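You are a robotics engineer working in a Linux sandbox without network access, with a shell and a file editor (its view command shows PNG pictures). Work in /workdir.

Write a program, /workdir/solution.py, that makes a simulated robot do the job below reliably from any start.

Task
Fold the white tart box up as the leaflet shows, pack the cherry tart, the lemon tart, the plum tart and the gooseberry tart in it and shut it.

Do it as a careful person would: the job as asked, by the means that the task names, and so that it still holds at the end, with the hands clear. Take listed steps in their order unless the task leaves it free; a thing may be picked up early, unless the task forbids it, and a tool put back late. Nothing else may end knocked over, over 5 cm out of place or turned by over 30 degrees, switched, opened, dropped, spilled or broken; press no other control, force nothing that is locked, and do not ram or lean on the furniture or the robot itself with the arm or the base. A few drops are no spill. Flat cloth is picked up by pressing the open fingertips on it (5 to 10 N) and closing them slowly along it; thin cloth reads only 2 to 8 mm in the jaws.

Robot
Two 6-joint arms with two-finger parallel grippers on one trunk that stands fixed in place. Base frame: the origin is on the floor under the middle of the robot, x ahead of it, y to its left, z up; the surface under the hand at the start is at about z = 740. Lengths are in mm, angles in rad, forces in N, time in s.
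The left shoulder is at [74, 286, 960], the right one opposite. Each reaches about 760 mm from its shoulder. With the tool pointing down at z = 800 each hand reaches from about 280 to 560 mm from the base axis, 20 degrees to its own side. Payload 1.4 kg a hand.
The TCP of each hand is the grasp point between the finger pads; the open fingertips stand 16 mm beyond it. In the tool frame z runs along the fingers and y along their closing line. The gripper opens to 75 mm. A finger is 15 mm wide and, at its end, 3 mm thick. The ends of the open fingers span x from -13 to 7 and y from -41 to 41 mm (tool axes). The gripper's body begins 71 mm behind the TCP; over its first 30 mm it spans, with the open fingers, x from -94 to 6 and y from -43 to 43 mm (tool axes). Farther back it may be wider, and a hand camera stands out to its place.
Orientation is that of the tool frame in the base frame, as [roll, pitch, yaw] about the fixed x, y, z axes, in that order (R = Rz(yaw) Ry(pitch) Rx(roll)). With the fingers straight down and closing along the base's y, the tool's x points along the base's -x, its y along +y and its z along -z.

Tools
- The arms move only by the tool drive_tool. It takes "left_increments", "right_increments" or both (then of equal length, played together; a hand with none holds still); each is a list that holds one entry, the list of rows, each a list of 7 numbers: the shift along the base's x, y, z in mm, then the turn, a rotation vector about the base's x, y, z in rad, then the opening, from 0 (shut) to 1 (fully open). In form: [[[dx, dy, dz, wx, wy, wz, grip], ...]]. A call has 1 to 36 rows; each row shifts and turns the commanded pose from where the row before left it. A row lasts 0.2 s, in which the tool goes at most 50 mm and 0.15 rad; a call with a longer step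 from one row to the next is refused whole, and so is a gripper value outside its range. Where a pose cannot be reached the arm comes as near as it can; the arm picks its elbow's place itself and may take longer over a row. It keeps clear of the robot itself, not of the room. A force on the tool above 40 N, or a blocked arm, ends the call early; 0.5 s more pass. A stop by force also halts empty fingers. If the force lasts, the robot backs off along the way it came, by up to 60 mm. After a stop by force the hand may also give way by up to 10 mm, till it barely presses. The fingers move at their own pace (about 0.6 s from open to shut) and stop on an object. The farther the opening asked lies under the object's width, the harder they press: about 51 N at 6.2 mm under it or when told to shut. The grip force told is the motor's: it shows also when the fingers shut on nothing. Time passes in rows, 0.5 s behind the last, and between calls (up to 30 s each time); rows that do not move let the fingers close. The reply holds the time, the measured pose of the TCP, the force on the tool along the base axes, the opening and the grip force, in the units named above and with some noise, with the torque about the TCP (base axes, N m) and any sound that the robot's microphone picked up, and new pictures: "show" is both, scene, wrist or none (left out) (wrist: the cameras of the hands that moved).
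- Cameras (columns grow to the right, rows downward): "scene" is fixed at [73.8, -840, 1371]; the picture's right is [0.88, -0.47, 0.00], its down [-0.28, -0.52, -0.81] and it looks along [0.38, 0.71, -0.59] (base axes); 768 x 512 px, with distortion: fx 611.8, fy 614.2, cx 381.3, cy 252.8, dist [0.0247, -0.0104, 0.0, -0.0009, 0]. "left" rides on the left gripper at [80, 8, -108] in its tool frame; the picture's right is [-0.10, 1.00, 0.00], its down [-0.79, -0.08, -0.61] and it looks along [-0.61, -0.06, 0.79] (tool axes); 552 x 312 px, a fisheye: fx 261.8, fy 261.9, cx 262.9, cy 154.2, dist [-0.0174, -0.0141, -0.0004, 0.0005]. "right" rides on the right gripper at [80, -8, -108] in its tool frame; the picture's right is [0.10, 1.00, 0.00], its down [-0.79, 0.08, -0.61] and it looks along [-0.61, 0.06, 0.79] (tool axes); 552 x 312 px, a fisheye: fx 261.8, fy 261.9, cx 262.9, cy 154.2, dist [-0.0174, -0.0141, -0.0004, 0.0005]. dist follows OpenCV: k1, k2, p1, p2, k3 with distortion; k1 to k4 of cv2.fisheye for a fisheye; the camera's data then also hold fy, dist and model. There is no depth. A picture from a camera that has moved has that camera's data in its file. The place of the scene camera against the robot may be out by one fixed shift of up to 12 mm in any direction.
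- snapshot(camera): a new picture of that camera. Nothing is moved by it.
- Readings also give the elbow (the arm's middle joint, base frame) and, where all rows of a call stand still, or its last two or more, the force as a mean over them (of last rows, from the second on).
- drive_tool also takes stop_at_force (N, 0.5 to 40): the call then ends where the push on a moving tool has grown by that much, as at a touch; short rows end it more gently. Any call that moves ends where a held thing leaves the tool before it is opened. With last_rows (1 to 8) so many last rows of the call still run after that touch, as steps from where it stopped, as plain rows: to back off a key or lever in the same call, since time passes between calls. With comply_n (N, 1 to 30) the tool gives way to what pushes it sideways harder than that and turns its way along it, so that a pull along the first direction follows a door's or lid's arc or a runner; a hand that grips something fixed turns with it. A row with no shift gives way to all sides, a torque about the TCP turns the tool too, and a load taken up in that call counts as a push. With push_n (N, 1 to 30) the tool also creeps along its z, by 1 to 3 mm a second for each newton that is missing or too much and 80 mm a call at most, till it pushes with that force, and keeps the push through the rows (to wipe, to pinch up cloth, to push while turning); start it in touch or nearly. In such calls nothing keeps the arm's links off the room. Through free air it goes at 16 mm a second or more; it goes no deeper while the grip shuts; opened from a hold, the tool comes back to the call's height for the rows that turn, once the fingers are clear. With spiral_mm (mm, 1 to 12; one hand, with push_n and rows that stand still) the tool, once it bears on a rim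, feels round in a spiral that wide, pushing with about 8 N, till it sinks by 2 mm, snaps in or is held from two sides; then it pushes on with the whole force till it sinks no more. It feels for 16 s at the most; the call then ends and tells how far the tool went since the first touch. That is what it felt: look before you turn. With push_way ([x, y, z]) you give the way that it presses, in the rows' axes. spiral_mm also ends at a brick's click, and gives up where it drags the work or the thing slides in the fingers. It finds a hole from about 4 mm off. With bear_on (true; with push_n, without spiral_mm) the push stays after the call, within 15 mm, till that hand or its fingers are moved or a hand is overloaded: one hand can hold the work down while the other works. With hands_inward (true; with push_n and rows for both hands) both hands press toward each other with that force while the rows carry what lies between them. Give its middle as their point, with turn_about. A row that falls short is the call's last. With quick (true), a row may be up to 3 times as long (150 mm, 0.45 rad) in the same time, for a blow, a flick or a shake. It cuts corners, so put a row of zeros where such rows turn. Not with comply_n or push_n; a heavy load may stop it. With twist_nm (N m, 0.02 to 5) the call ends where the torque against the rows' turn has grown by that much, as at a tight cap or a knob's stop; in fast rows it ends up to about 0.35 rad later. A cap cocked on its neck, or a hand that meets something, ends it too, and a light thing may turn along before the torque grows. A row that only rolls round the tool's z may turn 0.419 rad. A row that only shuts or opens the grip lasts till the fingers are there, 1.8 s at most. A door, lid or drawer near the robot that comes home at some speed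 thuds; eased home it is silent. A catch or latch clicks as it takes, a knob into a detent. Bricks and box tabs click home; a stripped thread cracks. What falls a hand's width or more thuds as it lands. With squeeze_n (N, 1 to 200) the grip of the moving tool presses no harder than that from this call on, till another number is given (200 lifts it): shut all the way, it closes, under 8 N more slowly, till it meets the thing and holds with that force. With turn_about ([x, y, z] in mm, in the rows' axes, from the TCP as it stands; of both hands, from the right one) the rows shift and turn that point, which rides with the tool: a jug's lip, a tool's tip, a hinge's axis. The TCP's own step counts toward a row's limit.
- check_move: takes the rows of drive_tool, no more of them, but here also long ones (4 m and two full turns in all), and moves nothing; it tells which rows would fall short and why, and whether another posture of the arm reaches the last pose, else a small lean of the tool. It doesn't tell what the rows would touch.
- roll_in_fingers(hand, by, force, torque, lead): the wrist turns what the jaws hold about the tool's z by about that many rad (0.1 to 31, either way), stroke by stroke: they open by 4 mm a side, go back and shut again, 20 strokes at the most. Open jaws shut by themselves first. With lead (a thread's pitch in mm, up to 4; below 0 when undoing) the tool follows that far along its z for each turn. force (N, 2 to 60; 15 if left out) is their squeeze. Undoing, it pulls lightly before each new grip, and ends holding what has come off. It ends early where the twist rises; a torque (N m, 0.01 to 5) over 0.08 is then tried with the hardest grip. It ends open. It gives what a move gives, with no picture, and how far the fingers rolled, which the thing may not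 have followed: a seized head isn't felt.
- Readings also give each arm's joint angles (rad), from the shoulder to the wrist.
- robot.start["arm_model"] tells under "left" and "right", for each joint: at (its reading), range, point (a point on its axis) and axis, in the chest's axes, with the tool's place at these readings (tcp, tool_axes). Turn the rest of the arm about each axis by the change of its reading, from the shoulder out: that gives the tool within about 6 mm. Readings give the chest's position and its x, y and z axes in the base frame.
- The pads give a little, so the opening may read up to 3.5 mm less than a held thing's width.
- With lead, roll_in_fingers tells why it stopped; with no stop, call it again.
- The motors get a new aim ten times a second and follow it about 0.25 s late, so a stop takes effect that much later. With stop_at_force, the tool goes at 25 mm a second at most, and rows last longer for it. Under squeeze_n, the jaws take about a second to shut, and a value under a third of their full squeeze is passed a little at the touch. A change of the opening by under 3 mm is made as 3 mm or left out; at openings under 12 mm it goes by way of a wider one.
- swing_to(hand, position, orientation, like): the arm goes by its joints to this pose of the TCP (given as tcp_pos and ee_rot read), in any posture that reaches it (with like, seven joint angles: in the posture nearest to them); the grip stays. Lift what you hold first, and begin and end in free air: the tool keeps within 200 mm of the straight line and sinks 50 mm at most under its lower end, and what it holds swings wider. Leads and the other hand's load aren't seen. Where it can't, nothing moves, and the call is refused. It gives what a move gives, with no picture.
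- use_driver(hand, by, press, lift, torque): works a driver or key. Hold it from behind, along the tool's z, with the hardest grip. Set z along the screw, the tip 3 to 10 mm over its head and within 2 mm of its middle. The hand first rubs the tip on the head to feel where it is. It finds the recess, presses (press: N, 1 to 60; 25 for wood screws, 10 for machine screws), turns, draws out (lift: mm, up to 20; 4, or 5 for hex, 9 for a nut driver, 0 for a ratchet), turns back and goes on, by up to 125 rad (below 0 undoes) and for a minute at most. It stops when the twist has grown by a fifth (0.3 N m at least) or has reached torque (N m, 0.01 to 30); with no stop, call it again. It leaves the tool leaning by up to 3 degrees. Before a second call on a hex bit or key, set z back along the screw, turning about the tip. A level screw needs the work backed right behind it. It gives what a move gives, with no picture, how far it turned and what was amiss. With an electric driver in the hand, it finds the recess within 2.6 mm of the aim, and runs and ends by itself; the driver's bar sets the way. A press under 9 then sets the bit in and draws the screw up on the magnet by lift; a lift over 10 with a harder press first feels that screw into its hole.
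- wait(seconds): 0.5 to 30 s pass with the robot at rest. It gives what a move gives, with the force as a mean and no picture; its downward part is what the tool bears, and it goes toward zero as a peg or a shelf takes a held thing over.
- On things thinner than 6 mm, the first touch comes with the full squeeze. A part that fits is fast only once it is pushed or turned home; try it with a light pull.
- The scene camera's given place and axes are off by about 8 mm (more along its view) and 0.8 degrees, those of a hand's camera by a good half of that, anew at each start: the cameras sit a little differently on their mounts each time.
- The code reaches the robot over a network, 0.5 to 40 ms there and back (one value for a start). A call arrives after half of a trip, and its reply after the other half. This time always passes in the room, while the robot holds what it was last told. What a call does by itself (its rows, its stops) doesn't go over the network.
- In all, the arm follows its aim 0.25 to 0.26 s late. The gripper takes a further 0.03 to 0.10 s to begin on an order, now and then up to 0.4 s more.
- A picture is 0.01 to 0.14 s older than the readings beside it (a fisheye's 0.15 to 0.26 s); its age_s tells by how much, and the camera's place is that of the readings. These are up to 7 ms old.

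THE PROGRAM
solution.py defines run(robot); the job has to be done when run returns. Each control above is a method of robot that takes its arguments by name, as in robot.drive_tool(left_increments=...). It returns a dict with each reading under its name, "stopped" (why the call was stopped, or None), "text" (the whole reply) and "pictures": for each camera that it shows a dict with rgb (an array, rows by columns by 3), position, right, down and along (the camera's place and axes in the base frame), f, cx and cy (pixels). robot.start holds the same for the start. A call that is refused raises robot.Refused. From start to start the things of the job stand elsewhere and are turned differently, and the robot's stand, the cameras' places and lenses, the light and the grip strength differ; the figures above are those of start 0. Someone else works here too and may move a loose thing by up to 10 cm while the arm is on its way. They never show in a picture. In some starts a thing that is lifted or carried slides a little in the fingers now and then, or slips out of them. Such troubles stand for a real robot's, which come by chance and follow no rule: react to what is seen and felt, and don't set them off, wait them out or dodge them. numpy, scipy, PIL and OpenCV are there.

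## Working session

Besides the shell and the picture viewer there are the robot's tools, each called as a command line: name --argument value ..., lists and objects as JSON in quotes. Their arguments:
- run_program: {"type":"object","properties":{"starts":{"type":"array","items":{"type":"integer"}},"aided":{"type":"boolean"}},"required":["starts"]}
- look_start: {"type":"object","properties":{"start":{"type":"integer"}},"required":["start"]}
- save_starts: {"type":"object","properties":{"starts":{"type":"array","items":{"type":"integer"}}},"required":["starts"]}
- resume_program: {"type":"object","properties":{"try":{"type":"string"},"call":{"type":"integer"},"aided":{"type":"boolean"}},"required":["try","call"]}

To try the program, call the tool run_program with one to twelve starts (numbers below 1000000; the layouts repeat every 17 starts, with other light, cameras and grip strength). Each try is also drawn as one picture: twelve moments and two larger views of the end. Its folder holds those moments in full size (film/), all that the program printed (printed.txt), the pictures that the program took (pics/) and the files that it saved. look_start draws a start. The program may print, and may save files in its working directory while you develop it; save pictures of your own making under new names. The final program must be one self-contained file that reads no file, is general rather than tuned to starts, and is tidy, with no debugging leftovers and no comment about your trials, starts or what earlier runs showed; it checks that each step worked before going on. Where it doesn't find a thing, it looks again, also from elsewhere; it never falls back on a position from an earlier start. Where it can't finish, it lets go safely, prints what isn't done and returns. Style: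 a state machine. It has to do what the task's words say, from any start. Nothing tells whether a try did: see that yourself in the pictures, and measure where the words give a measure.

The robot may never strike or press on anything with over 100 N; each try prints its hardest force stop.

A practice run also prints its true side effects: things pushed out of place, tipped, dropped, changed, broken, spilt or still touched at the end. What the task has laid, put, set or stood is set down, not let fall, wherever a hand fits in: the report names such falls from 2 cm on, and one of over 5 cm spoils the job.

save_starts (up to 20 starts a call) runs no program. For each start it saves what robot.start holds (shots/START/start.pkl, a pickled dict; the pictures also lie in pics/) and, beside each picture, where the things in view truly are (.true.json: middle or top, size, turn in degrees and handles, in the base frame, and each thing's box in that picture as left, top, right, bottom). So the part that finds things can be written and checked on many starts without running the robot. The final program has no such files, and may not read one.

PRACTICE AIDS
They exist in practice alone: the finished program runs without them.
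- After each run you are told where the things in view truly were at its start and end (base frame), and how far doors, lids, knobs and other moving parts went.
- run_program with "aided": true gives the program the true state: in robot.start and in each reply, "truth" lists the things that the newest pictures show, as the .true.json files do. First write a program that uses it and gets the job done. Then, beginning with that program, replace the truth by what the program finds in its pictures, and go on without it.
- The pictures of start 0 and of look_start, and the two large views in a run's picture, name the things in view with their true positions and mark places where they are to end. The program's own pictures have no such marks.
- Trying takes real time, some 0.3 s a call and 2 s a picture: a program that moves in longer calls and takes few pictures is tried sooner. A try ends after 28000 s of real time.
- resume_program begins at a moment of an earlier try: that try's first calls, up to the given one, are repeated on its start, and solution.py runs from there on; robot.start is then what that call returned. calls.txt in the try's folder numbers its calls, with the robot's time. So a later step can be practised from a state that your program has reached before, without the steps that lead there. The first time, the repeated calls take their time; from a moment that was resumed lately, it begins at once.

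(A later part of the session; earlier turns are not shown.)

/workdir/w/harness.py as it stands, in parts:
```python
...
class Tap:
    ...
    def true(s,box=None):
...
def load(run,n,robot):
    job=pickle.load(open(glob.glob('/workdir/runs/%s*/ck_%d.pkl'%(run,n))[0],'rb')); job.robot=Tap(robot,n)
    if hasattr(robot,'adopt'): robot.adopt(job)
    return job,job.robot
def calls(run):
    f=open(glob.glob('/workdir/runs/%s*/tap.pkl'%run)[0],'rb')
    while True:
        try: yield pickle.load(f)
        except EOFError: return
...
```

```bash
cd /workdir; cat w/harness.py; cat solution.py; cat w/build.py; cat w/dry2.py
```

```text
import sys,os,pickle,time,copy,glob
sys.path.insert(0,'/workdir/w'); exec(open('/workdir/w/build.py').read())
import sol
from sol import *
np.set_printoptions(suppress=True,precision=1,linewidth=220)
SH={'right side':'near side','left side':'far side','right front ear':'near front ear','left front ear':'far front ear','right back ear':'near back ear','left back ear':'far back ear','front wall':'front','wall top':'rim','inner wall':'inner','back wall':'back','lid':'lid','right lid wing':'near wing','left lid wing':'far wing','lid flap':'flap'}
AB={n:''.join(w[0] for w in n.split()).upper() if ' ' in n else n[:2] for n in PANELS}
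class Tap:
    strict=True
    def __init__(s,robot,n=0):
        s.robot=robot; s.start=robot.start; s.Refused=robot.Refused; s.n=n; s.T={}; s.fresh=set(); s.f=open('tap.pkl','wb'); s.note('start',{},robot.start)
    def note(s,name,k,r):
        if r.get('truth'): s.fresh=set()
        for t in r.get('truth') or []:
            n=t['name'].replace('white tart box','').strip() or 'box'; n=SH.get(n,n); s.T[n]=t; s.fresh.add(n)
        pickle.dump((s.n,name,k,dict(r)),s.f); s.f.flush(); s.r=r
        ex=[l for l in r.get('text','').split('\n') if l and not l.startswith(('t:','left_','right_','chest','left joints','right joints','pictures','stops so far','stopped in'))]
        if name=='drive_tool' and (ex or r.get('stopped')): print('  #%d >>'%s.n,r.get('stopped'),' | '.join(ex)[:260])
        if s.strict and r.get('stopped'): s.peek(); raise SystemExit
    def __getattr__(s,name):
        f=getattr(s.robot,name)
        def call(**k):
            s.n+=1; r=f(**k); s.note(name,k,r); return r
        return call
    def true(s,box=None):
        b=s.T.get('box')
        if not b: return ''
        y=(b['yaw'])%360-180; c=np.array(b['centre'][:2])-turn(Z,y)[:2,1]*1.8
        o='true %s y%d%s'%(c.round(0).astype(int).tolist(),y,' tilt%d'%b['tilt'] if b['tilt'] else '')
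        if box is not None: o+=' est %s y%.1f'%(box.origin[:2].round(0).astype(int).tolist(),np.degrees(np.arctan2(box.R[1,0],box.R[0,0])))
        for n in list(PANELS)[1:]:
            t=s.T[n]['now'] if n in s.fresh else None; e=box[n] if box is not None else 0
            if abs(t or 0)>2 or (abs(e)>2 and (t is not None or box is not None)): o+=' %s=%s'%(AB[n],'?' if t is None else '%.0f'%t)+('/%.0f'%e if box is not None else '')
        return o
    def peek(s,box=None,tag=''):
        s.snapshot(camera='scene'); print('#%d %s'%(s.n,tag),s.true(box))
def save(job,tap):
    job.robot=None; r=job.reply; job.reply={k:v for k,v in r.items() if k!='pictures'}
    pickle.dump(job,open('ck_%d.pkl'%tap.n,'wb')); job.robot=tap
def load(run,n,robot):
    job=pickle.load(open(glob.glob('/workdir/runs/%s*/ck_%d.pkl'%(run,n))[0],'rb')); job.robot=Tap(robot,n)
    if hasattr(robot,'adopt'): robot.adopt(job)
    return job,job.robot
def calls(run):
    f=open(glob.glob('/workdir/runs/%s*/tap.pkl'%run)[0],'rb')
    while True:
        try: yield pickle.load(f)
        except EOFError: return
def draw(view,last,k=2):
    im=cv2.resize(view.rgb[:,:,::-1],None,fx=k,fy=k,interpolation=cv2.INTER_CUBIC).copy(); e,g=last[:2]
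    for p,c,g in zip(e.pixel,e.look,g): cv2.circle(im,tuple(int(x) for x in (p+0.5)*k),2 if g<0.4 else 1,(0,0,255) if g<0.4 else [(0,255,0),(255,0,0),(255,255,0),(255,0,255)][c],-1)
    return im

def measure(j,h,name=None):
    """true tool pose in the carton's frame from one picture, without touching the tracker"""
    v=View(j.robot.snapshot(camera=h)['pictures'][h]); R,e=j.box.local(h); ang=j.box.angles.copy()
    for n in PANELS:
        if n in j.robot.fresh: ang[INDEX[n]]=j.robot.T[n]['now']
    y,info,ed,m=v.fit(R,e,ang,np.diag(np.r_[[0.02]*3,[6]*3,[1]*15]**2)); A,c=j.box.camera_in_tool(h); Rt=rot(y[:3])@R@A.T
    return e+y[3:6]-Rt@c,Rt,y,m[ed.look==0].mean()
import sys; sys.path.insert(0,'/workdir/w')
from harness import *
def trace(s,p,**k):
    h=p.hand; a=s.arms[h]; B=s.box.R; print(p.name,h,p.variant,'plan %.0f'%p.reached)
    n=len(p.work); cuts=([6] if p.work[0].opening==0 else [])
    while (cuts[-1] if cuts else 0)<n: cuts.append((cuts[-1] if cuts else 0)+(3 if p.work[0].opening==0 else 5))
    for i,e in zip([0]+cuts,cuts):
        s.follow({h:p.work[i:e]},step=8,**k); t,R,y,q=measure(s,h); w=p.work[min(e,n)-1]
        pin=t+R@vec(p.corner,-p.sense*(a.opening/2+1.5),16)-B.T@(p.crease-s.box.origin); o=B.T@p.out
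        print('   th %3.0f roll %.0f/%.0f w %.1f/%.0f g%2.0f in %.1f z %.1f slide %.0f'%(s.robot.T.get(p.name,{'now':-99})['now'],np.degrees(np.arcsin(R[2,1]*p.sense)),np.degrees(np.arcsin(w.R[2,1]*p.sense)),a.opening,w.opening,s.reply[h+'_grip_force'],-pin@o,pin[2],y[3:6]@o))
Job.trace=trace
def run(robot):
    tap=Tap(robot); j=Job(tap); j.find_blank()
    for name in ('flap','far side'):
        for k in range(5):
            q=j.bite(name); print('q %.2f'%q,'#%d'%tap.n,'rest %.0f/%.0f'%(tap.T.get(name,{'now':-99})['now'],j.box[name])); save(j,tap)
            if q<0.6: return
            if j.box[name]>82: break
        print(tap.true(j.box))
import glob
src=''.join(open(f).read() for f in sorted(glob.glob('/workdir/w/src/*.py')))
open('/workdir/w/sol.py','w').write(src)
import sys; sys.path.insert(0,'/workdir/w')
from harness import *
import json
os.chdir('/tmp')
class Fake:
    Refused=Exception
    def __init__(s,n):
        s.start=pickle.load(open(f'/workdir/shots/{n}/start.pkl','rb')); s.start['truth']=json.load(open(f'/workdir/shots/{n}/pics/000_scene.true.json'))['things']; s.start.update(stopped=None,text='')
        s.arms={h:Arm(h,s.start) for h in HANDS}; s.r=dict(s.start); s.worst={}; s.rows=0; s.calls=0
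    def adopt(s,job):
        for h in HANDS: s.arms[h].command=job.arms[h].command
    def snapshot(s,camera): return {k:s.start[k] for k in ('pictures','truth')}
    def check_move(s,**k): return dict(s.r,text='fine')
    def wait(s,**k): return s.r
    def drive_tool(s,**k):
        s.calls+=1; s.r=dict(s.r); n=max(len(v[0]) for kk,v in k.items() if kk.endswith('increments')); s.rows+=n; assert n<=36
        for i in range(n):
            for h,a in s.arms.items():
                if h+'_increments' in k:
                    r=np.array(k[h+'_increments'][0][i]); assert np.linalg.norm(r[:3])<=50 and np.linalg.norm(r[3:6])<=0.15,r
                    a.command=a.command[0]+r[:3],rot(r[3:6])@a.command[1]; a.opening=75*r[6]
                a.q,spare=a.inverse(*a.command); m=min((a.q-a.limits[:,0]).min(),(a.limits[:,1]-a.q).min())
                if spare<0 or m<0: s.flag('reach '+h,min(spare,m*200))
            H=[a.hull(a.q,a.opening) for a in s.arms.values()]; g=(np.linalg.norm(H[0][:,None]-H[1],axis=2)-HULL_RADIUS-HULL_RADIUS[:,None]).min()
            if g<8: s.flag('gap',g)
        for h,a in s.arms.items():
            q=np.zeros(7); q[JOINTS]=a.q; s.r.update({h+'_joint angles':q,h+'_tcp_pos':a.command[0],h+'_ee_rot':Rotation.from_matrix(a.command[1]).as_euler('xyz'),h+'_opening':a.opening})
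        if s.worst: print('  !call',s.calls,{k:round(v) for k,v in s.worst.items()},[a.command[0].round().tolist() for a in s.arms.values()]); s.worst={}
        return s.r
    def flag(s,k,v): s.worst[k]=min(s.worst.get(k,99),v)
def find(j):
    b=j.robot.start['truth'][0]; j.box.R=turn(Z,b['yaw']-180); j.box.origin=vec(*b['centre'][:2],740)-j.box.R[:,1]*1.8
import harness; harness.measure=lambda j,h:(np.zeros(3),np.eye(3),np.zeros(21),1)
Job.find_blank=find; Job.look=lambda *a,**k:1.0; Arm.correct=lambda s:0
if __name__=='__main__':
    sys.path.insert(0,'/workdir'); import solution
    for n in sys.argv[1:] or [14]:
        f=Fake(int(n)); t=time.time()
        try: solution.run(f)
        except Trouble as e: print('TROUBLE',e)
        print(n,'dry done',f.calls,'calls',f.rows,'rows %.0f s'%(time.time()-t))
```

View /workdir/start0/pics/000_scene.png

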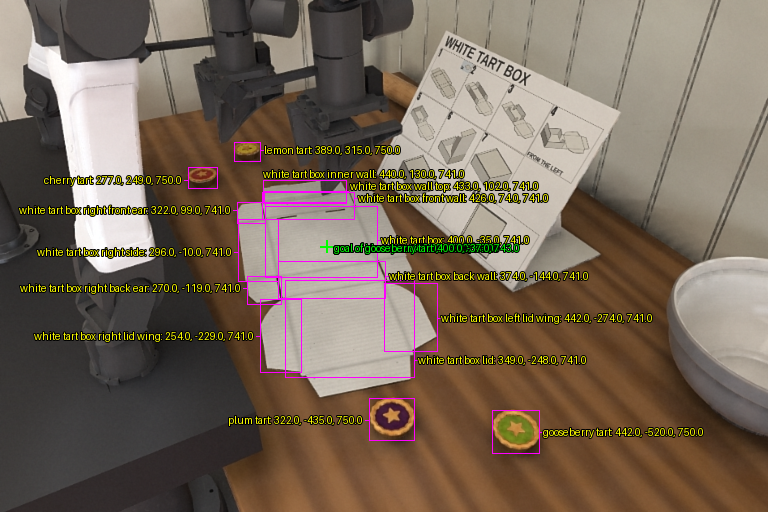

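View /workdir/w/leaf.png

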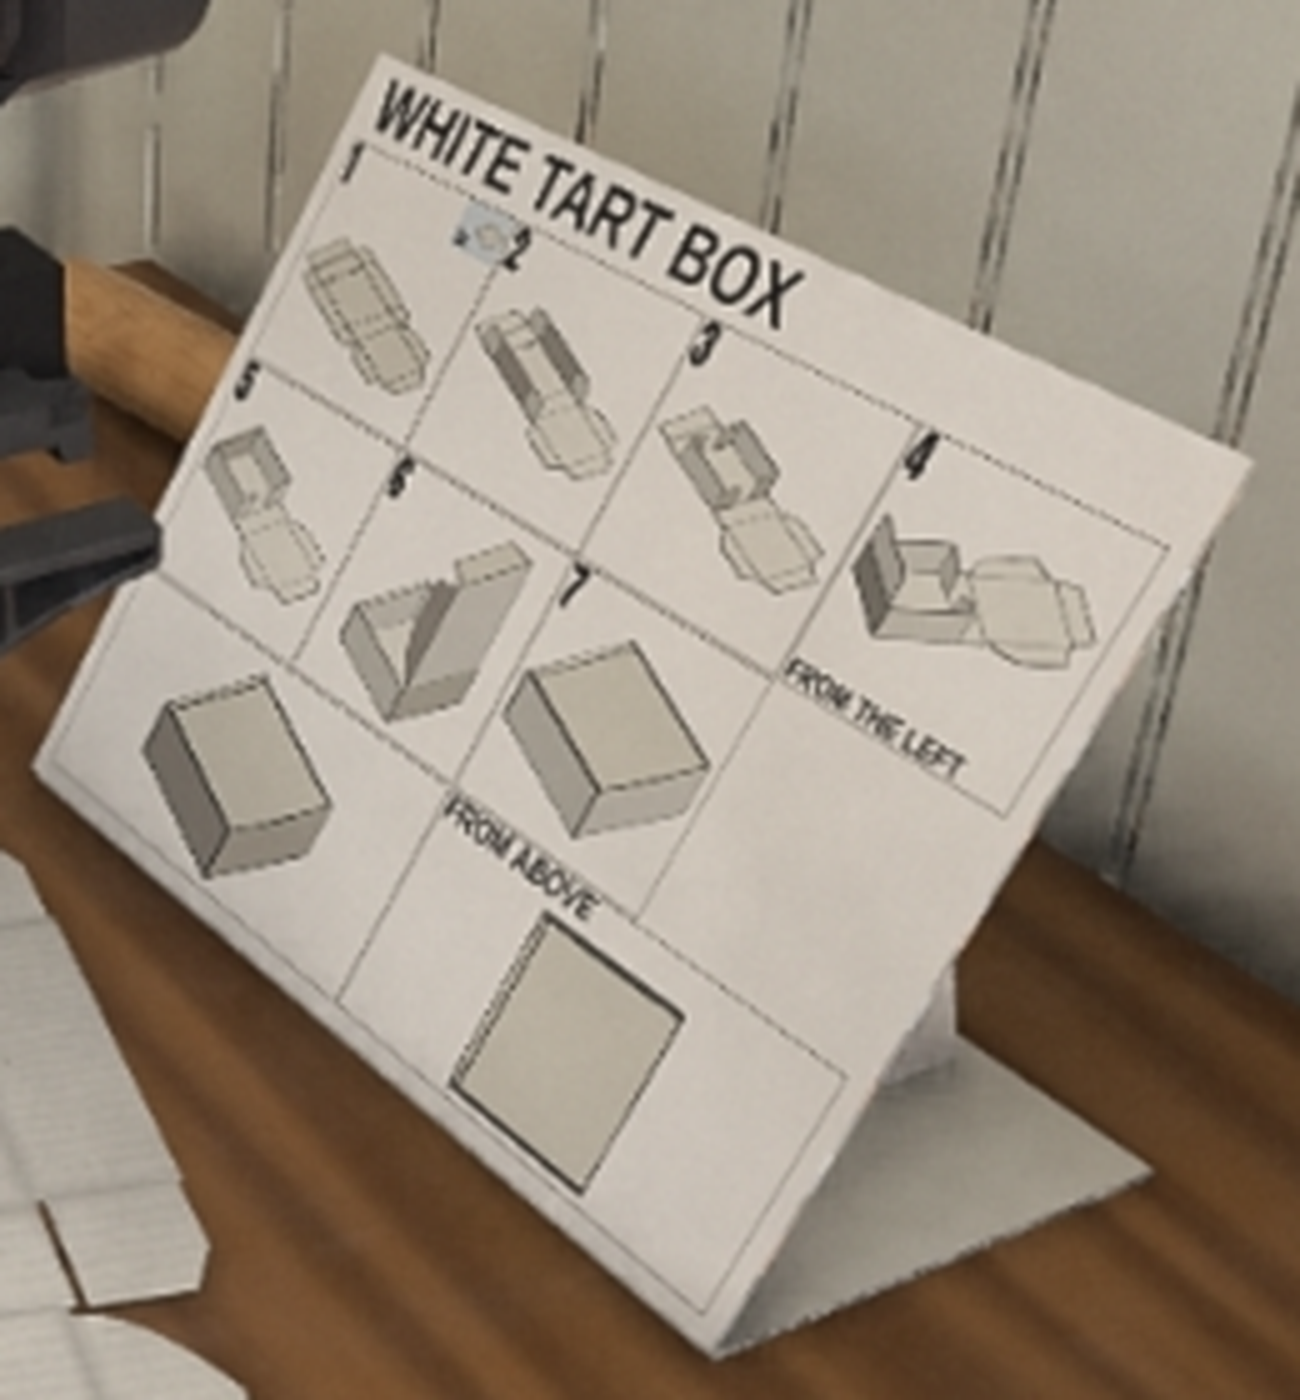

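```bash
cd /workdir; python -c "
import json
for t in json.load(open('shots/14/pics/000_scene.true.json'))['things']: print(t)
"; cat w/t10.py w/mont.py w/t9.py
```

```text
{'name': 'white tart box', 'centre': [415.0, 49.0, 741.0], 'size': [163.0, 173.0, 3.0], 'yaw': 170.0, 'tilt': 0, 'foot_top_z': [740.0, 743.0], 'box': [287, 219, 390, 291]}
{'name': 'cherry tart', 'centre': [439.0, 442.0, 750.0], 'size': [53.0, 53.0, 20.0], 'yaw': 147.0, 'tilt': 0, 'foot_top_z': [740.0, 760.0]}
{'name': 'white tart box inside', 'top': [414.0, 47.0, 743.0], 'size': [136.0, 136.0], 'yaw': 170.0}
{'name': 'lemon tart', 'centre': [543.0, 374.0, 750.0], 'size': [53.0, 53.0, 20.0], 'yaw': -117.0, 'tilt': 0, 'foot_top_z': [740.0, 760.0], 'box': [330, 146, 354, 160]}
{'name': 'plum tart', 'centre': [332.0, -359.0, 750.0], 'size': [53.0, 53.0, 20.0], 'yaw': -134.0, 'tilt': 0, 'foot_top_z': [740.0, 760.0], 'box': [357, 432, 401, 475]}
{'name': 'gooseberry tart', 'centre': [640.0, -308.0, 750.0], 'size': [53.0, 53.0, 20.0], 'yaw': 64.0, 'tilt': 0, 'foot_top_z': [740.0, 760.0], 'box': [540, 334, 578, 368]}
{'name': 'white tart box right front ear', 'centre': [330.0, 179.0, 741.0], 'handles': [[338.0, 200.0, 741.0]], 'moves': 'turns', 'axis': [0.98, -0.18, 0.0], 'pivot': [324.0, 150.0, 741.0], 'now': -0.0, 'shut_open': [90.0, 0.0], 'box': [260, 212, 285, 233]}
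{'name': 'white tart box wall top', 'centre': [440.0, 187.0, 741.0], 'moves': 'turns', 'axis': [0.98, -0.18, 0.0], 'pivot': [439.0, 184.0, 741.0], 'now': -0.0, 'shut_open': [90.0, 0.0], 'box': [286, 202, 363, 213]}
{'name': 'white tart box front wall', 'centre': [435.0, 159.0, 741.0], 'moves': 'turns', 'axis': [0.98, -0.18, 0.0], 'pivot': [430.0, 134.0, 741.0], 'now': -0.0, 'shut_open': [90.0, 0.0], 'box': [284, 203, 370, 229]}
{'name': 'white tart box inner wall', 'centre': [445.0, 215.0, 741.0], 'handles': [[448.0, 232.0, 741.0]], 'moves': 'turns', 'axis': [0.98, -0.18, 0.0], 'pivot': [441.0, 191.0, 741.0], 'now': -0.0, 'shut_open': [90.0, 0.0], 'box': [285, 189, 363, 211]}
{'name': 'white tart box right lid wing', 'centre': [279.0, -153.0, 741.0], 'handles': [[262.0, -162.0, 741.0]], 'moves': 'turns', 'axis': [0.18, 0.98, 0.0], 'pivot': [299.0, -153.0, 741.0], 'now': 0.0, 'shut_open': [90.0, 0.0], 'box': [276, 314, 312, 390]}
{'name': 'white tart box right side', 'centre': [309.0, 68.0, 741.0], 'moves': 'turns', 'axis': [0.18, 0.98, 0.0], 'pivot': [334.0, 63.0, 741.0], 'now': -0.0, 'shut_open': [90.0, 0.0], 'box': [260, 230, 295, 294]}
{'name': 'white tart box right back ear', 'centre': [289.0, -42.0, 741.0], 'handles': [[289.0, -64.0, 741.0]], 'moves': 'turns', 'axis': [-0.98, 0.18, 0.0], 'pivot': [293.0, -14.0, 741.0], 'now': 0.0, 'shut_open': [90.0, 0.0], 'box': [265, 289, 296, 318]}
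{'name': 'white tart box lid', 'centre': [375.0, -167.0, 741.0], 'moves': 'turns', 'axis': [-0.98, 0.18, 0.0], 'pivot': [390.0, -87.0, 741.0], 'now': 0.0, 'shut_open': [90.0, 0.0], 'box': [300, 297, 420, 394]}
{'name': 'white tart box back wall', 'centre': [394.0, -62.0, 741.0], 'moves': 'turns', 'axis': [-0.98, 0.18, 0.0], 'pivot': [399.0, -37.0, 741.0], 'now': -0.0, 'shut_open': [90.0, 0.0], 'box': [295, 276, 397, 312]}
{'name': 'white tart box lid flap', 'centre': [356.0, -268.0, 741.0], 'handles': [[354.0, -281.0, 741.0]], 'moves': 'turns', 'axis': [-0.98, 0.18, 0.0], 'pivot': [360.0, -247.0, 741.0], 'now': 0.0, 'shut_open': [90.0, 0.0], 'box': [316, 376, 416, 418]}
from harness import *
run=sys.argv[1]; C={n:r for n,name,k,r in calls(run) if name=='snapshot' and k['camera']!='scene'}; ims=[]
for n in map(int,sys.argv[2:]):
    j=pickle.load(open(glob.glob('/workdir/runs/%s*/ck_%d.pkl'%(run,n))[0],'rb')); h,p=next(iter(C[n]['pictures'].items())); ims.append(draw(View(p),j.box.last))
    print(n,{int(k):round(float(v)) for k,v in j.box.scores.items()},j.box.last[2])
cv2.imwrite('m.png',np.vstack(ims))
import sys
from PIL import Image, ImageDraw
def mont(files,out,cols=2,scale=1.0,size=None):
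    ims=[Image.open(f).convert('RGB') for f in files]
    if size is None: size=(int(max(i.width for i in ims)*scale),int(max(i.height for i in ims)*scale))
    rows=(len(ims)+cols-1)//cols
    W=Image.new('RGB',(size[0]*cols,size[1]*rows))
    for k,(im,f) in enumerate(zip(ims,files)):
        s=min(size[0]/im.width,size[1]/im.height)
        im=im.resize((int(im.width*s),int(im.height*s)),Image.LANCZOS)
        ImageDraw.Draw(im).text((3,3),f.split('/')[-1],fill=(0,255,0))
        W.paste(im,((k%cols)*size[0],(k//cols)*size[1]))
    W.save(out)
if __name__=='__main__':
    mont(sys.argv[3:],'/workdir/w/m.png',int(sys.argv[1]),float(sys.argv[2]))
from harness import *
cmd={}
for n,name,k,r in calls(sys.argv[1]):
    if name=='start':
        A={h:Arm(h,r) for h in HANDS}; cmd={h:A[h].command for h in HANDS}
    if name!='drive_tool': continue
    for h in HANDS:
        A[h].read(r)
        if h+'_increments' not in k: continue
        rows=k[h+'_increments'][0]; m=len(rows)
        if r['stopped']: m=int(r['stopped'].split('row ')[1].split()[0])
        for x in rows[:m]: cmd[h]=cmd[h][0]+x[:3],rot(x[3:6])@cmd[h][1]
        d=cmd[h][0]-A[h].tcp; a=np.linalg.norm(rotvec(cmd[h][1]@A[h].axes.T))
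        if r['stopped'] or np.linalg.norm(d)>25: print(n,h,m,len(rows),'dev',d,'%.0f %.2f'%(np.linalg.norm(d),a),'dq',(A[h].inverse(*cmd[h])[0]-A[h].q).round(2).tolist(),(r['stopped'] or '')[28:55])
        if r['stopped']: cmd[h]=A[h].tcp,A[h].axes
```

```bash
cd /workdir/w; for r in 043 044 045; do echo $r; python t9.py $r | cut -c1-150; done
```

```text
043
12 left 5 5 dev [-15.   15.1 -44.3] 49 0.08 dq [0.0, 0.09, 0.04, -0.05, 0.03, -0.0] 
14 left 5 5 dev [-24.3  24.5 -68.4] 77 0.12 dq [0.0, 0.13, 0.06, -0.09, 0.05, -0.0] 
24 left 5 5 dev [-23.3  17.2 -42.4] 51 0.10 dq [-0.0, 0.08, 0.05, -0.04, -0.04, -0.0] 
26 left 5 5 dev [-37.7  25.6 -63.4] 78 0.16 dq [-0.01, 0.13, 0.07, -0.05, -0.07, -0.0] 
34 left 5 5 dev [ -9.    4.4 -23.3] 25 0.04 dq [-0.0, 0.04, 0.02, -0.02, -0.02, -0.0] 
36 left 5 5 dev [-23.3   6.8 -52.2] 58 0.10 dq [-0.0, 0.09, 0.04, -0.05, -0.05, -0.0] 
38 left 5 5 dev [-37.4   8.7 -79.2] 88 0.15 dq [-0.0, 0.15, 0.06, -0.09, -0.09, -0.0] 
46 left 5 5 dev [-21.6  13.5 -23.9] 35 0.09 dq [-0.0, 0.04, 0.03, 0.02, -0.01, 0.0] 
48 left 5 5 dev [-52.1  36.8 -47.9] 80 0.23 dq [-0.0, 0.09, 0.06, 0.08, -0.01, 0.0] 
50 left 5 5 dev [-81.3  57.9 -62.2] 118 0.35 dq [-0.0, 0.13, 0.08, 0.13, -0.01, -0.0] 
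58 left 5 5 dev [-15.3   9.4 -21.6] 28 0.06 dq [0.0, 0.03, 0.03, -0.01, -0.02, 0.01] 
60 left 5 5 dev [-36.   21.1 -46.6] 63 0.15 dq [-0.0, 0.08, 0.05, 0.01, -0.06, 0.02] 
62 left 5 5 dev [-57.6  30.8 -67.7] 94 0.24 dq [0.0, 0.13, 0.07, 0.02, -0.11, 0.04] 
70 left 5 5 dev [ -9.6   9.1 -23.4] 27 0.05 dq [-0.0, 0.04, 0.02, -0.01, 0.01, -0.0] 
72 left 5 5 dev [-22.7  24.2 -50.9] 61 0.12 dq [0.0, 0.09, 0.05, -0.02, 0.03, -0.02] 
74 left 5 5 dev [-36.3  39.4 -75.7] 93 0.19 dq [0.0, 0.14, 0.07, -0.03, 0.06, -0.03] 
86 right 5 5 dev [-14.9 -17.8 -40.6] 47 0.09 dq [0.0, 0.08, 0.04, -0.04, 0.04, -0.0] 
88 right 5 5 dev [-23.5 -28.6 -61.8] 72 0.13 dq [0.0, 0.13, 0.05, -0.07, 0.07, -0.0] 
98 right 5 5 dev [-17.9 -12.3 -33.8] 40 0.07 dq [-0.0, 0.08, 0.04, -0.05, -0.02, 0.0] 
100 right 5 5 dev [-28.7 -18.5 -49.7] 60 0.11 dq [-0.0, 0.12, 0.06, -0.07, -0.03, -0.0] 
110 right 5 5 dev [-12.3  -6.7 -51.7] 54 0.05 dq [-0.0, 0.09, 0.04, -0.08, -0.02, -0.01] 
112 right 5 5 dev [-22.3 -10.9 -79.8] 84 0.09 dq [-0.0, 0.15, 0.05, -0.12, -0.04, -0.01] 
120 right 5 5 dev [-18.3 -10.7 -21.8] 30 0.08 dq [0.0, 0.05, 0.01, 0.02, -0.01, 0.0] 
122 right 5 5 dev [-46.3 -33.  -43.6] 72 0.21 dq [0.0, 0.09, 0.04, 0.08, -0.02, 0.0] 
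124 right 5 5 dev [-73.1 -52.8 -56.3] 106 0.32 dq [-0.0, 0.13, 0.07, 0.12, -0.03, -0.0] 
134 right 5 5 dev [-21.3 -14.5 -41.4] 49 0.10 dq [-0.01, 0.09, 0.03, -0.03, -0.05, 0.01] 
136 right 5 5 dev [-37.  -21.3 -61.7] 75 0.16 dq [-0.01, 0.13, 0.06, -0.05, -0.08, 0.03] 
144 right 5 5 dev [-10.5 -10.1 -23.8] 28 0.06 dq [-0.0, 0.05, 0.02, -0.0, 0.01, -0.01] 
146 right 5 5 dev [-25.9 -29.3 -50.9] 64 0.15 dq [-0.01, 0.1, 0.04, 0.01, 0.04, -0.02] 
148 right 5 5 dev [-44.1 -47.5 -74.7] 99 0.23 dq [-0.0, 0.14, 0.07, 0.02, 0.07, -0.03] 
044
16 right 27 27 dev [ 48.1  59.4 -77.4] 109 0.40 dq [0.02, 0.08, -0.01, -0.41, -0.15, 0.09] 
27 right 22 22 dev [ 64.5  57.2 -93.8] 127 0.45 dq [0.02, 0.08, -0.01, -0.49, -0.11, 0.08] 
38 right 30 36 dev [  69.2   66.8 -113.6] 149 0.52 dq [0.02, 0.09, -0.0, -0.57, -0.13, 0.08] d): the arm was blocked (ha
40 right 15 15 dev [-12.3 -10.8  23.8] 29 0.08 dq [0.0, -0.04, -0.03, 0.13, 0.04, -0.04] 
49 right 36 36 dev [ 10.   23.4 -20.3] 33 0.09 dq [0.03, 0.04, -0.01, -0.1, -0.05, 0.0] 
50 right 4 4 dev [ 21.5  31.7 -44.1] 58 0.14 dq [0.04, 0.08, -0.01, -0.21, -0.05, 0.02] 
52 right 17 17 dev [-13.8  -9.7  22.8] 28 0.09 dq [0.01, -0.03, -0.02, 0.12, 0.04, -0.04] 
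54 right 2 2 dev [-8.7 -9.  24.5] 28 0.08 dq [0.01, -0.03, -0.05, 0.13, 0.05, -0.04] 
63 right 27 27 dev [-116.4  -37.3  -69.7] 141 0.38 dq [0.04, 0.06, 0.2, 0.09, -0.18, 0.06] 
65 right 25 25 dev [-7.7 -7.7 28.6] 31 0.10 dq [0.02, -0.15, 0.17, -0.08, 0.06, -0.02] 
74 right 22 22 dev [-113.5  -38.2  -62.6] 135 0.37 dq [0.04, 0.06, 0.19, 0.11, -0.16, 0.06] 
76 right 26 26 dev [-6.9 -7.6 27.4] 29 0.09 dq [0.01, -0.14, 0.15, -0.07, 0.06, -0.02] 
85 right 22 22 dev [-112.7  -38.5  -62.8] 135 0.37 dq [0.04, 0.06, 0.19, 0.1, -0.16, 0.06] 
87 right 26 26 dev [-7.7 -8.5 28.4] 31 0.09 dq [0.02, -0.15, 0.16, -0.07, 0.06, -0.02] 
96 right 22 22 dev [-113.5  -39.6  -62.5] 135 0.37 dq [0.04, 0.06, 0.19, 0.1, -0.15, 0.06] 
98 right 26 26 dev [-7.2 -9.6 27.1] 30 0.10 dq [0.01, -0.15, 0.16, -0.07, 0.06, -0.03] 
107 right 23 23 dev [-112.7  -40.4  -61.4] 135 0.36 dq [0.04, 0.06, 0.19, 0.1, -0.14, 0.05] 
109 right 25 25 dev [ -5.4 -11.   30.2] 33 0.10 dq [0.01, -0.15, 0.15, -0.06, 0.07, -0.03] 
118 right 27 27 dev [-115.4  -36.9  -69. ] 139 0.37 dq [0.04, 0.06, 0.21, 0.08, -0.18, 0.06] 
120 right 25 25 dev [-7.4 -7.9 29.3] 31 0.10 dq [0.01, -0.16, 0.17, -0.08, 0.06, -0.03] 
122 right 2 2 dev [-7.4 -7.4 28.8] 31 0.10 dq [0.01, -0.15, 0.15, -0.07, 0.06, -0.03] 
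123 right 14 14 dev [-11.6  -9.3  22.3] 27 0.09 dq [0.05, -0.1, 0.05, 0.04, 0.08, 0.01] 
129 right 1 1 dev [-16.3 -16.9  14. ] 27 0.10 dq [0.04, -0.08, 0.08, 0.03, 0.08, 0.0] 
130 right 1 1 dev [-18.7 -19.   14.6] 30 0.10 dq [0.04, -0.08, 0.08, 0.04, 0.08, -0.0] 
131 right 27 27 dev [ 50.6   5.9 -83.4] 98 0.44 dq [0.01, -0.04, 0.23, -0.56, 0.11, -0.11] 
133 right 25 25 dev [-8.2 -8.  23.7] 26 0.09 dq [0.04, -0.1, 0.04, 0.04, 0.08, 0.0] 
142 right 27 27 dev [ 86.1   6.8 -91.8] 126 0.62 dq [-0.0, -0.07, 0.25, -0.72, 0.16, -0.13] d): the arm was blocked (ha
153 right 25 36 dev [  77.3   29.2 -103.9] 133 0.40 dq [-0.02, 0.13, -0.05, -0.47, 0.03, -0.07] d): the arm was blocked (ha
166 right 27 27 dev [ 77.9   1.3 -78.5] 111 0.38 dq [-0.02, 0.1, -0.02, -0.4, 0.12, -0.09] 
177 right 22 22 dev [ 70.   11.4 -71.8] 101 0.35 dq [-0.01, 0.1, -0.02, -0.37, 0.08, -0.09] 
188 right 23 23 dev [ 68.9  11.4 -71.2] 100 0.34 dq [-0.01, 0.09, -0.02, -0.37, 0.08, -0.09] 
204 left 25 25 dev [-191.7   75.1 -124.8] 241 0.79 dq [0.02, 0.14, 0.11, 0.52, 0.08, -0.1] ): the arm was blocked (han
206 left 23 23 dev [13.6 -5.9 27. ] 31 0.10 dq [0.0, -0.08, 0.06, -0.07, -0.01, 0.02] 
217 left 22 22 dev [-176.8   91.8 -131.9] 239 0.71 dq [0.02, 0.14, 0.18, 0.37, 0.17, -0.09] ): the arm was blocked (han
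223 left 1 1 dev [11.3 -6.5 22.1] 26 0.10 dq [0.0, -0.09, 0.1, -0.11, -0.01, 0.02] 
228 left 21 21 dev [-183.1   90.8 -129.1] 242 0.69 dq [0.03, 0.13, 0.23, 0.31, 0.18, -0.11] ): the arm was blocked (han
230 left 24 24 dev [12.  -6.3 25.2] 29 0.10 dq [0.0, -0.1, 0.1, -0.11, -0.01, 0.02] 
239 left 13 25 dev [ -98.5   69.7 -113.8] 166 0.45 dq [0.02, 0.12, 0.22, 0.02, 0.26, 0.05] ): the arm was blocked (han
241 left 26 26 dev [12.1 -5.2 23.3] 27 0.07 dq [-0.0, -0.03, -0.02, -0.01, -0.02, -0.0] 
250 left 21 21 dev [-176.2   91.6 -137.1] 241 0.76 dq [0.01, 0.16, 0.12, 0.48, 0.13, -0.14] ): the arm was blocked (han
252 left 23 23 dev [11.6 -4.9 25.9] 29 0.10 dq [0.0, -0.1, 0.1, -0.1, -0.0, 0.02] 
261 left 21 21 dev [-174.2   79.3 -128.5] 231 0.71 dq [0.02, 0.13, 0.16, 0.4, 0.19, -0.1] ): the arm was blocked (han
263 left 23 23 dev [14.2 -6.1 27.9] 32 0.10 dq [-0.0, -0.09, 0.07, -0.09, -0.02, 0.02] 
265 left 2 2 dev [12.4 -5.4 25.3] 29 0.10 dq [-0.0, -0.09, 0.08, -0.1, -0.02, 0.02] 
274 left 12 25 dev [-19.2  33.1 -45.9] 60 0.15 dq [-0.01, 0.09, 0.09, -0.12, 0.14, 0.01] ): the force on the tool pa
285 left 25 25 dev [ 56.8  -1.3 -92.5] 109 0.31 dq [-0.01, 0.11, -0.0, -0.4, 0.09, 0.07] 
296 left 25 25 dev [ 58.6  -2.3 -91.8] 109 0.31 dq [-0.01, 0.11, -0.0, -0.4, 0.09, 0.07] 
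307 left 25 25 dev [ 60.9  -2.3 -88.6] 108 0.32 dq [-0.01, 0.09, 0.0, -0.41, 0.09, 0.07] 
309 left 2 26 dev [ 54.   -3.4 -75.1] 93 0.30 dq [-0.0, 0.06, 0.01, -0.35, 0.08, 0.11] : the force on the tool pas
311 left 4 4 dev [  1.1  -0.1 112. ] 112 0.01 dq [-0.0, -0.18, -0.11, 0.29, -0.0, -0.01] 
312 left 22 22 dev [  1.7  -1.3 106.6] 107 0.02 dq [0.01, -0.26, -0.14, 0.38, 0.0, -0.0] 
313 left 3 4 dev [-2.4  0.7 26.8] 27 0.03 dq [0.02, -0.09, 0.0, 0.08, 0.03, 0.01] : the force on the tool pas
320 left 25 25 dev [ 56.2   3.1 -93.5] 109 0.30 dq [-0.01, 0.12, -0.02, -0.38, 0.1, 0.07] 
328 left 25 25 dev [ 55.1   2.5 -93.1] 108 0.30 dq [-0.01, 0.12, -0.01, -0.38, 0.1, 0.07] 
045
16 right 9 9 dev [  6.8   2.2 -25.7] 27 0.05 dq [0.02, 0.06, 0.02, -0.13, 0.03, 0.03] 
17 right 6 6 dev [  6.8   4.1 -26.1] 27 0.05 dq [0.02, 0.06, 0.02, -0.13, 0.02, 0.03] 
19 right 3 3 dev [  8.1   0.4 -25.7] 27 0.06 dq [0.01, 0.06, 0.02, -0.13, 0.03, 0.03] 
23 right 3 3 dev [ 13.    7.6 -21.9] 27 0.07 dq [0.0, 0.04, -0.0, -0.1, -0.0, 0.02] 
25 right 3 3 dev [ 15.4  12.4 -24.4] 31 0.10 dq [0.0, 0.04, -0.01, -0.11, -0.01, 0.02] 
27 right 1 1 dev [ 12.3  10.9 -21.8] 27 0.08 dq [0.0, 0.03, -0.01, -0.09, -0.01, 0.02] 
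40 right 9 9 dev [  7.    2.7 -27.4] 28 0.05 dq [0.02, 0.07, 0.02, -0.13, 0.03, 0.03] 
41 right 6 6 dev [  7.1   6.1 -27.6] 29 0.05 dq [0.02, 0.07, 0.02, -0.14, 0.02, 0.03] 
43 right 3 3 dev [  8.4   2.9 -27.5] 29 0.06 dq [0.01, 0.07, 0.02, -0.13, 0.03, 0.04] 
47 right 3 3 dev [ 11.6   8.2 -24.1] 28 0.07 dq [0.0, 0.05, -0.0, -0.11, -0.01, 0.02] 
49 right 3 3 dev [ 13.3  12.4 -26.2] 32 0.10 dq [-0.0, 0.04, -0.0, -0.12, -0.03, 0.02] 
51 right 1 1 dev [ 12.3  11.3 -24.5] 30 0.09 dq [-0.0, 0.03, -0.0, -0.11, -0.03, 0.01] 
64 right 9 9 dev [  3.    2.7 -27. ] 27 0.03 dq [0.01, 0.07, 0.02, -0.12, 0.02, 0.02] 
65 right 6 6 dev [  2.9   7.1 -27.2] 28 0.03 dq [0.02, 0.07, 0.03, -0.13, 0.01, 0.03] 
67 right 3 3 dev [  4.4   3.7 -27.1] 28 0.04 dq [0.01, 0.07, 0.02, -0.11, 0.01, 0.03] 
71 right 3 3 dev [  7.3   8.3 -23.8] 26 0.07 dq [-0.0, 0.04, 0.01, -0.1, -0.02, 0.02] 
73 right 3 3 dev [  9.6  12.3 -25.3] 30 0.09 dq [0.0, 0.03, 0.0, -0.11, -0.03, 0.02] 
75 right 1 1 dev [  8.3  10.4 -23.2] 27 0.09 dq [-0.0, 0.03, 0.0, -0.1, -0.03, 0.02] 
88 right 9 9 dev [  5.7   3.1 -27.3] 28 0.05 dq [0.02, 0.07, 0.03, -0.14, 0.02, 0.03] 
89 right 6 6 dev [  6.5   4.5 -27.2] 28 0.05 dq [0.02, 0.07, 0.03, -0.14, 0.02, 0.01] 
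91 right 3 3 dev [  8.1   1.6 -26.7] 28 0.05 dq [0.02, 0.07, 0.02, -0.13, 0.03, 0.02] 
95 right 3 3 dev [ 10.6   7.9 -23.5] 27 0.07 dq [0.0, 0.05, -0.0, -0.1, -0.01, 0.02] 
97 right 3 3 dev [ 12.4  12.1 -25.8] 31 0.10 dq [0.0, 0.04, -0.0, -0.12, -0.03, 0.02] 
99 right 1 1 dev [ 11.1  10.9 -23.3] 28 0.09 dq [-0.0, 0.03, 0.0, -0.11, -0.03, 0.02] 
112 right 9 9 dev [  5.5   2.4 -27.2] 28 0.04 dq [0.02, 0.07, 0.02, -0.13, 0.02, 0.03] 
113 right 6 6 dev [  5.7   4.4 -27.2] 28 0.04 dq [0.02, 0.07, 0.02, -0.13, 0.01, 0.02] 
115 right 3 3 dev [  7.3   1.8 -27.3] 28 0.04 dq [0.01, 0.07, 0.02, -0.12, 0.02, 0.02] 
119 right 3 3 dev [ 10.1  10.  -22.1] 26 0.07 dq [-0.0, 0.04, -0.0, -0.1, -0.03, 0.02] 
121 right 3 3 dev [ 11.1  13.7 -22.8] 29 0.09 dq [0.0, 0.03, -0.01, -0.1, -0.04, 0.02] 
123 right 1 1 dev [ 11.1  13.3 -22.7] 29 0.09 dq [0.0, 0.03, -0.0, -0.11, -0.04, 0.01] 
140 left 9 9 dev [-50.4  32.3 -68.4] 91 0.23 dq [0.01, 0.12, 0.07, 0.03, 0.07, -0.0] 
141 left 6 6 dev [-53.1  33.3 -67.7] 92 0.25 dq [0.01, 0.13, 0.05, 0.06, 0.07, -0.0] 
143 left 3 3 dev [-41.2  28.  -55.6] 75 0.19 dq [0.0, 0.1, 0.05, 0.04, 0.06, -0.01] 
145 left 3 3 dev [-29.7  20.2 -34.2] 50 0.14 dq [0.0, 0.05, 0.03, 0.04, 0.03, -0.01] 
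147 left 3 3 dev [-46.3  25.7 -38.4] 65 0.20 dq [0.0, 0.04, 0.05, 0.1, 0.02, -0.03] 
149 left 2 2 dev [-49.4  27.3 -40.4] 69 0.22 dq [0.0, 0.04, 0.04, 0.13, 0.01, -0.03] 
165 right 9 9 dev [-44.2 -16.7 -73.8] 88 0.18 dq [0.01, 0.13, 0.07, -0.02, -0.02, 0.01] 
166 right 6 6 dev [-46.7 -16.1 -73.8] 89 0.18 dq [0.02, 0.12, 0.07, -0.02, -0.02, 0.01] 
168 right 3 3 dev [-32.9 -20.5 -59.3] 71 0.14 dq [-0.0, 0.11, 0.05, -0.01, -0.01, 0.0] 
170 right 3 3 dev [-22.7 -18.6 -38.1] 48 0.10 dq [-0.01, 0.06, 0.04, 0.0, -0.02, 0.0] 
172 right 3 3 dev [-29.6 -24.  -37.2] 53 0.14 dq [-0.01, 0.05, 0.05, 0.05, -0.04, 0.01] 
174 right 2 2 dev [-29.3 -23.4 -34.7] 51 0.15 dq [-0.01, 0.04, 0.04, 0.07, -0.04, 0.01] 
190 left 9 9 dev [-62.6  38.9 -74.9] 105 0.28 dq [0.0, 0.12, 0.09, 0.05, 0.1, -0.01] 
191 left 6 6 dev [-65.7  39.4 -74.6] 107 0.29 dq [0.01, 0.13, 0.07, 0.07, 0.1, -0.0] 
193 left 3 3 dev [-56.9  36.1 -64.5] 93 0.26 dq [0.01, 0.1, 0.06, 0.08, 0.11, -0.01] 
195 left 3 3 dev [-45.5  28.  -49.2] 73 0.21 dq [0.01, 0.06, 0.05, 0.09, 0.07, -0.02] 
197 left 3 3 dev [-56.9  31.4 -55.6] 86 0.26 dq [0.0, 0.06, 0.05, 0.15, 0.04, -0.03] 
199 left 2 2 dev [-59.3  32.8 -57.6] 89 0.27 dq [0.0, 0.05, 0.05, 0.16, 0.04, -0.03] : the arm was blocked (hand
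```

```bash
cd /workdir/w; python - <<'E'
from harness import *
for run in ('044','045'):
  for n,name,k,r in calls(run):
    if r.get('stopped') and 'blocked' in r['stopped']:
        print(run,n,r['stopped'])
        if n in (199,153): print(r['text']); print({kk:v for kk,v in k.items() if not kk.endswith('ments')}); print([np.round(v[0],3).tolist()[-3:] for kk,v in k.items() if kk.endswith('ments')])
E
```

```text
044 38 stopped in row 30 (right hand): the arm was blocked (hand on something outside); the commanded pose is now the measured one
044 142 stopped in row 27 (right hand): the arm was blocked (hand on something outside); the commanded pose is now the measured one
044 153 stopped in row 25 (right hand): the arm was blocked (hand on something outside); the commanded pose is now the measured one
t: 231.0
left_tcp_pos: [280.5, 398.0, 977.2]
left_ee_rot: [-3.126, 0.168, 3.119]
left_force: [0.2, -0.1, 0.2]
left_torque: [0.03, -0.01, 0.01]
left_opening: 74.9
left_grip_force: 0.0
left_joint angles: [-0.401, -0.101, 0.0, 1.915, 1.18, 1.489, -0.419]
left_elbow: [54.1, 297.0, 1223.0]
right_tcp_pos: [334.0, -135.6, 766.2]
right_ee_rot: [2.465, -0.22, -1.578]
right_force: [2.4, 2.2, 2.6]
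right_torque: [0.06, -0.08, -0.01]
right_opening: 25.7
right_grip_force: 0.1
right_joint angles: [0.555, 1.208, 0.0, 1.068, 1.55, 1.379, -1.0]
right_elbow: [287.2, -158.9, 1054.1]
right joints allow a turn about the tool's z of: [0.175, -1.047]
chest position: [-0.0, 0.0, 960.0]
chest axes: [[1.0, 0.0, 0.0], [0.0, 1.0, 0.0], [0.0, 0.0, 1.0]]
stops so far: 3
stopped in row 25 (right hand): the arm was blocked (hand on something outside); the commanded pose is now the measured one
{'show': 'none'}
[[[-8.633, -3.404, 9.367, -0.021, 0.041, -0.007, 0.201], [-8.411, -3.293, 9.807, -0.022, 0.04, -0.007, 0.201], [-8.171, -3.171, 10.234, -0.022, 0.04, -0.007, 0.201]]]
044 204 stopped in row 25 (left hand): the arm was blocked (hand on something outside); the commanded pose is now the measured one
044 217 stopped in row 22 (left hand): the arm was blocked (hand on something outside); the commanded pose is now the measured one
044 228 stopped in row 21 (left hand): the arm was blocked (hand on something outside); the commanded pose is now the measured one
044 239 stopped in row 13 (left hand): the arm was blocked (hand on something outside); the commanded pose is now the measured one
044 250 stopped in row 21 (left hand): the arm was blocked (hand on something outside); the commanded pose is now the measured one
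044 261 stopped in row 21 (left hand): the arm was blocked (hand on something outside); the commanded pose is now the measured one
045 199 stopped in row 2 (left hand): the arm was blocked (hand on something outside); the commanded pose is now the measured one
t: 234.7
left_tcp_pos: [488.7, 74.1, 762.1]
left_ee_rot: [-2.522, -0.117, -1.693]
left_force: [-0.9, 0.8, 0.4]
left_torque: [-0.02, -0.06, 0.02]
left_opening: 10.7
left_grip_force: 0.1
left_joint angles: [0.428, 0.703, 0.0, 2.093, -0.278, 1.655, 1.887]
left_elbow: [233.1, 221.0, 1161.1]
right_tcp_pos: [301.0, -395.6, 982.3]
right_ee_rot: [3.138, 0.215, -3.128]
right_force: [1.1, 0.6, 0.4]
right_torque: [-0.03, 0.02, -0.01]
right_opening: 74.9
right_grip_force: 0.0
right_joint angles: [-0.368, -0.077, 0.0, 1.873, 1.147, 1.489, -0.374]
right_elbow: [59.9, -299.9, 1222.8]
left joints allow a turn about the tool's z of: [4.014, -0.175]
chest position: [-0.0, 0.0, 960.0]
chest axes: [[1.0, 0.0, 0.0], [0.0, 1.0, 0.0], [0.0, 0.0, 1.0]]
stops so far: 1
stopped in row 2 (left hand): the arm was blocked (hand on something outside); the commanded pose is now the measured one
{'show': 'none', 'squeeze_n': 10}
[[[-4.522, 1.075, -3.002, -0.003, -0.038, -0.009, 0.0], [-0.0, -0.0, 0.0, -0.0, -0.0, -0.0, 0.0]]]
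```

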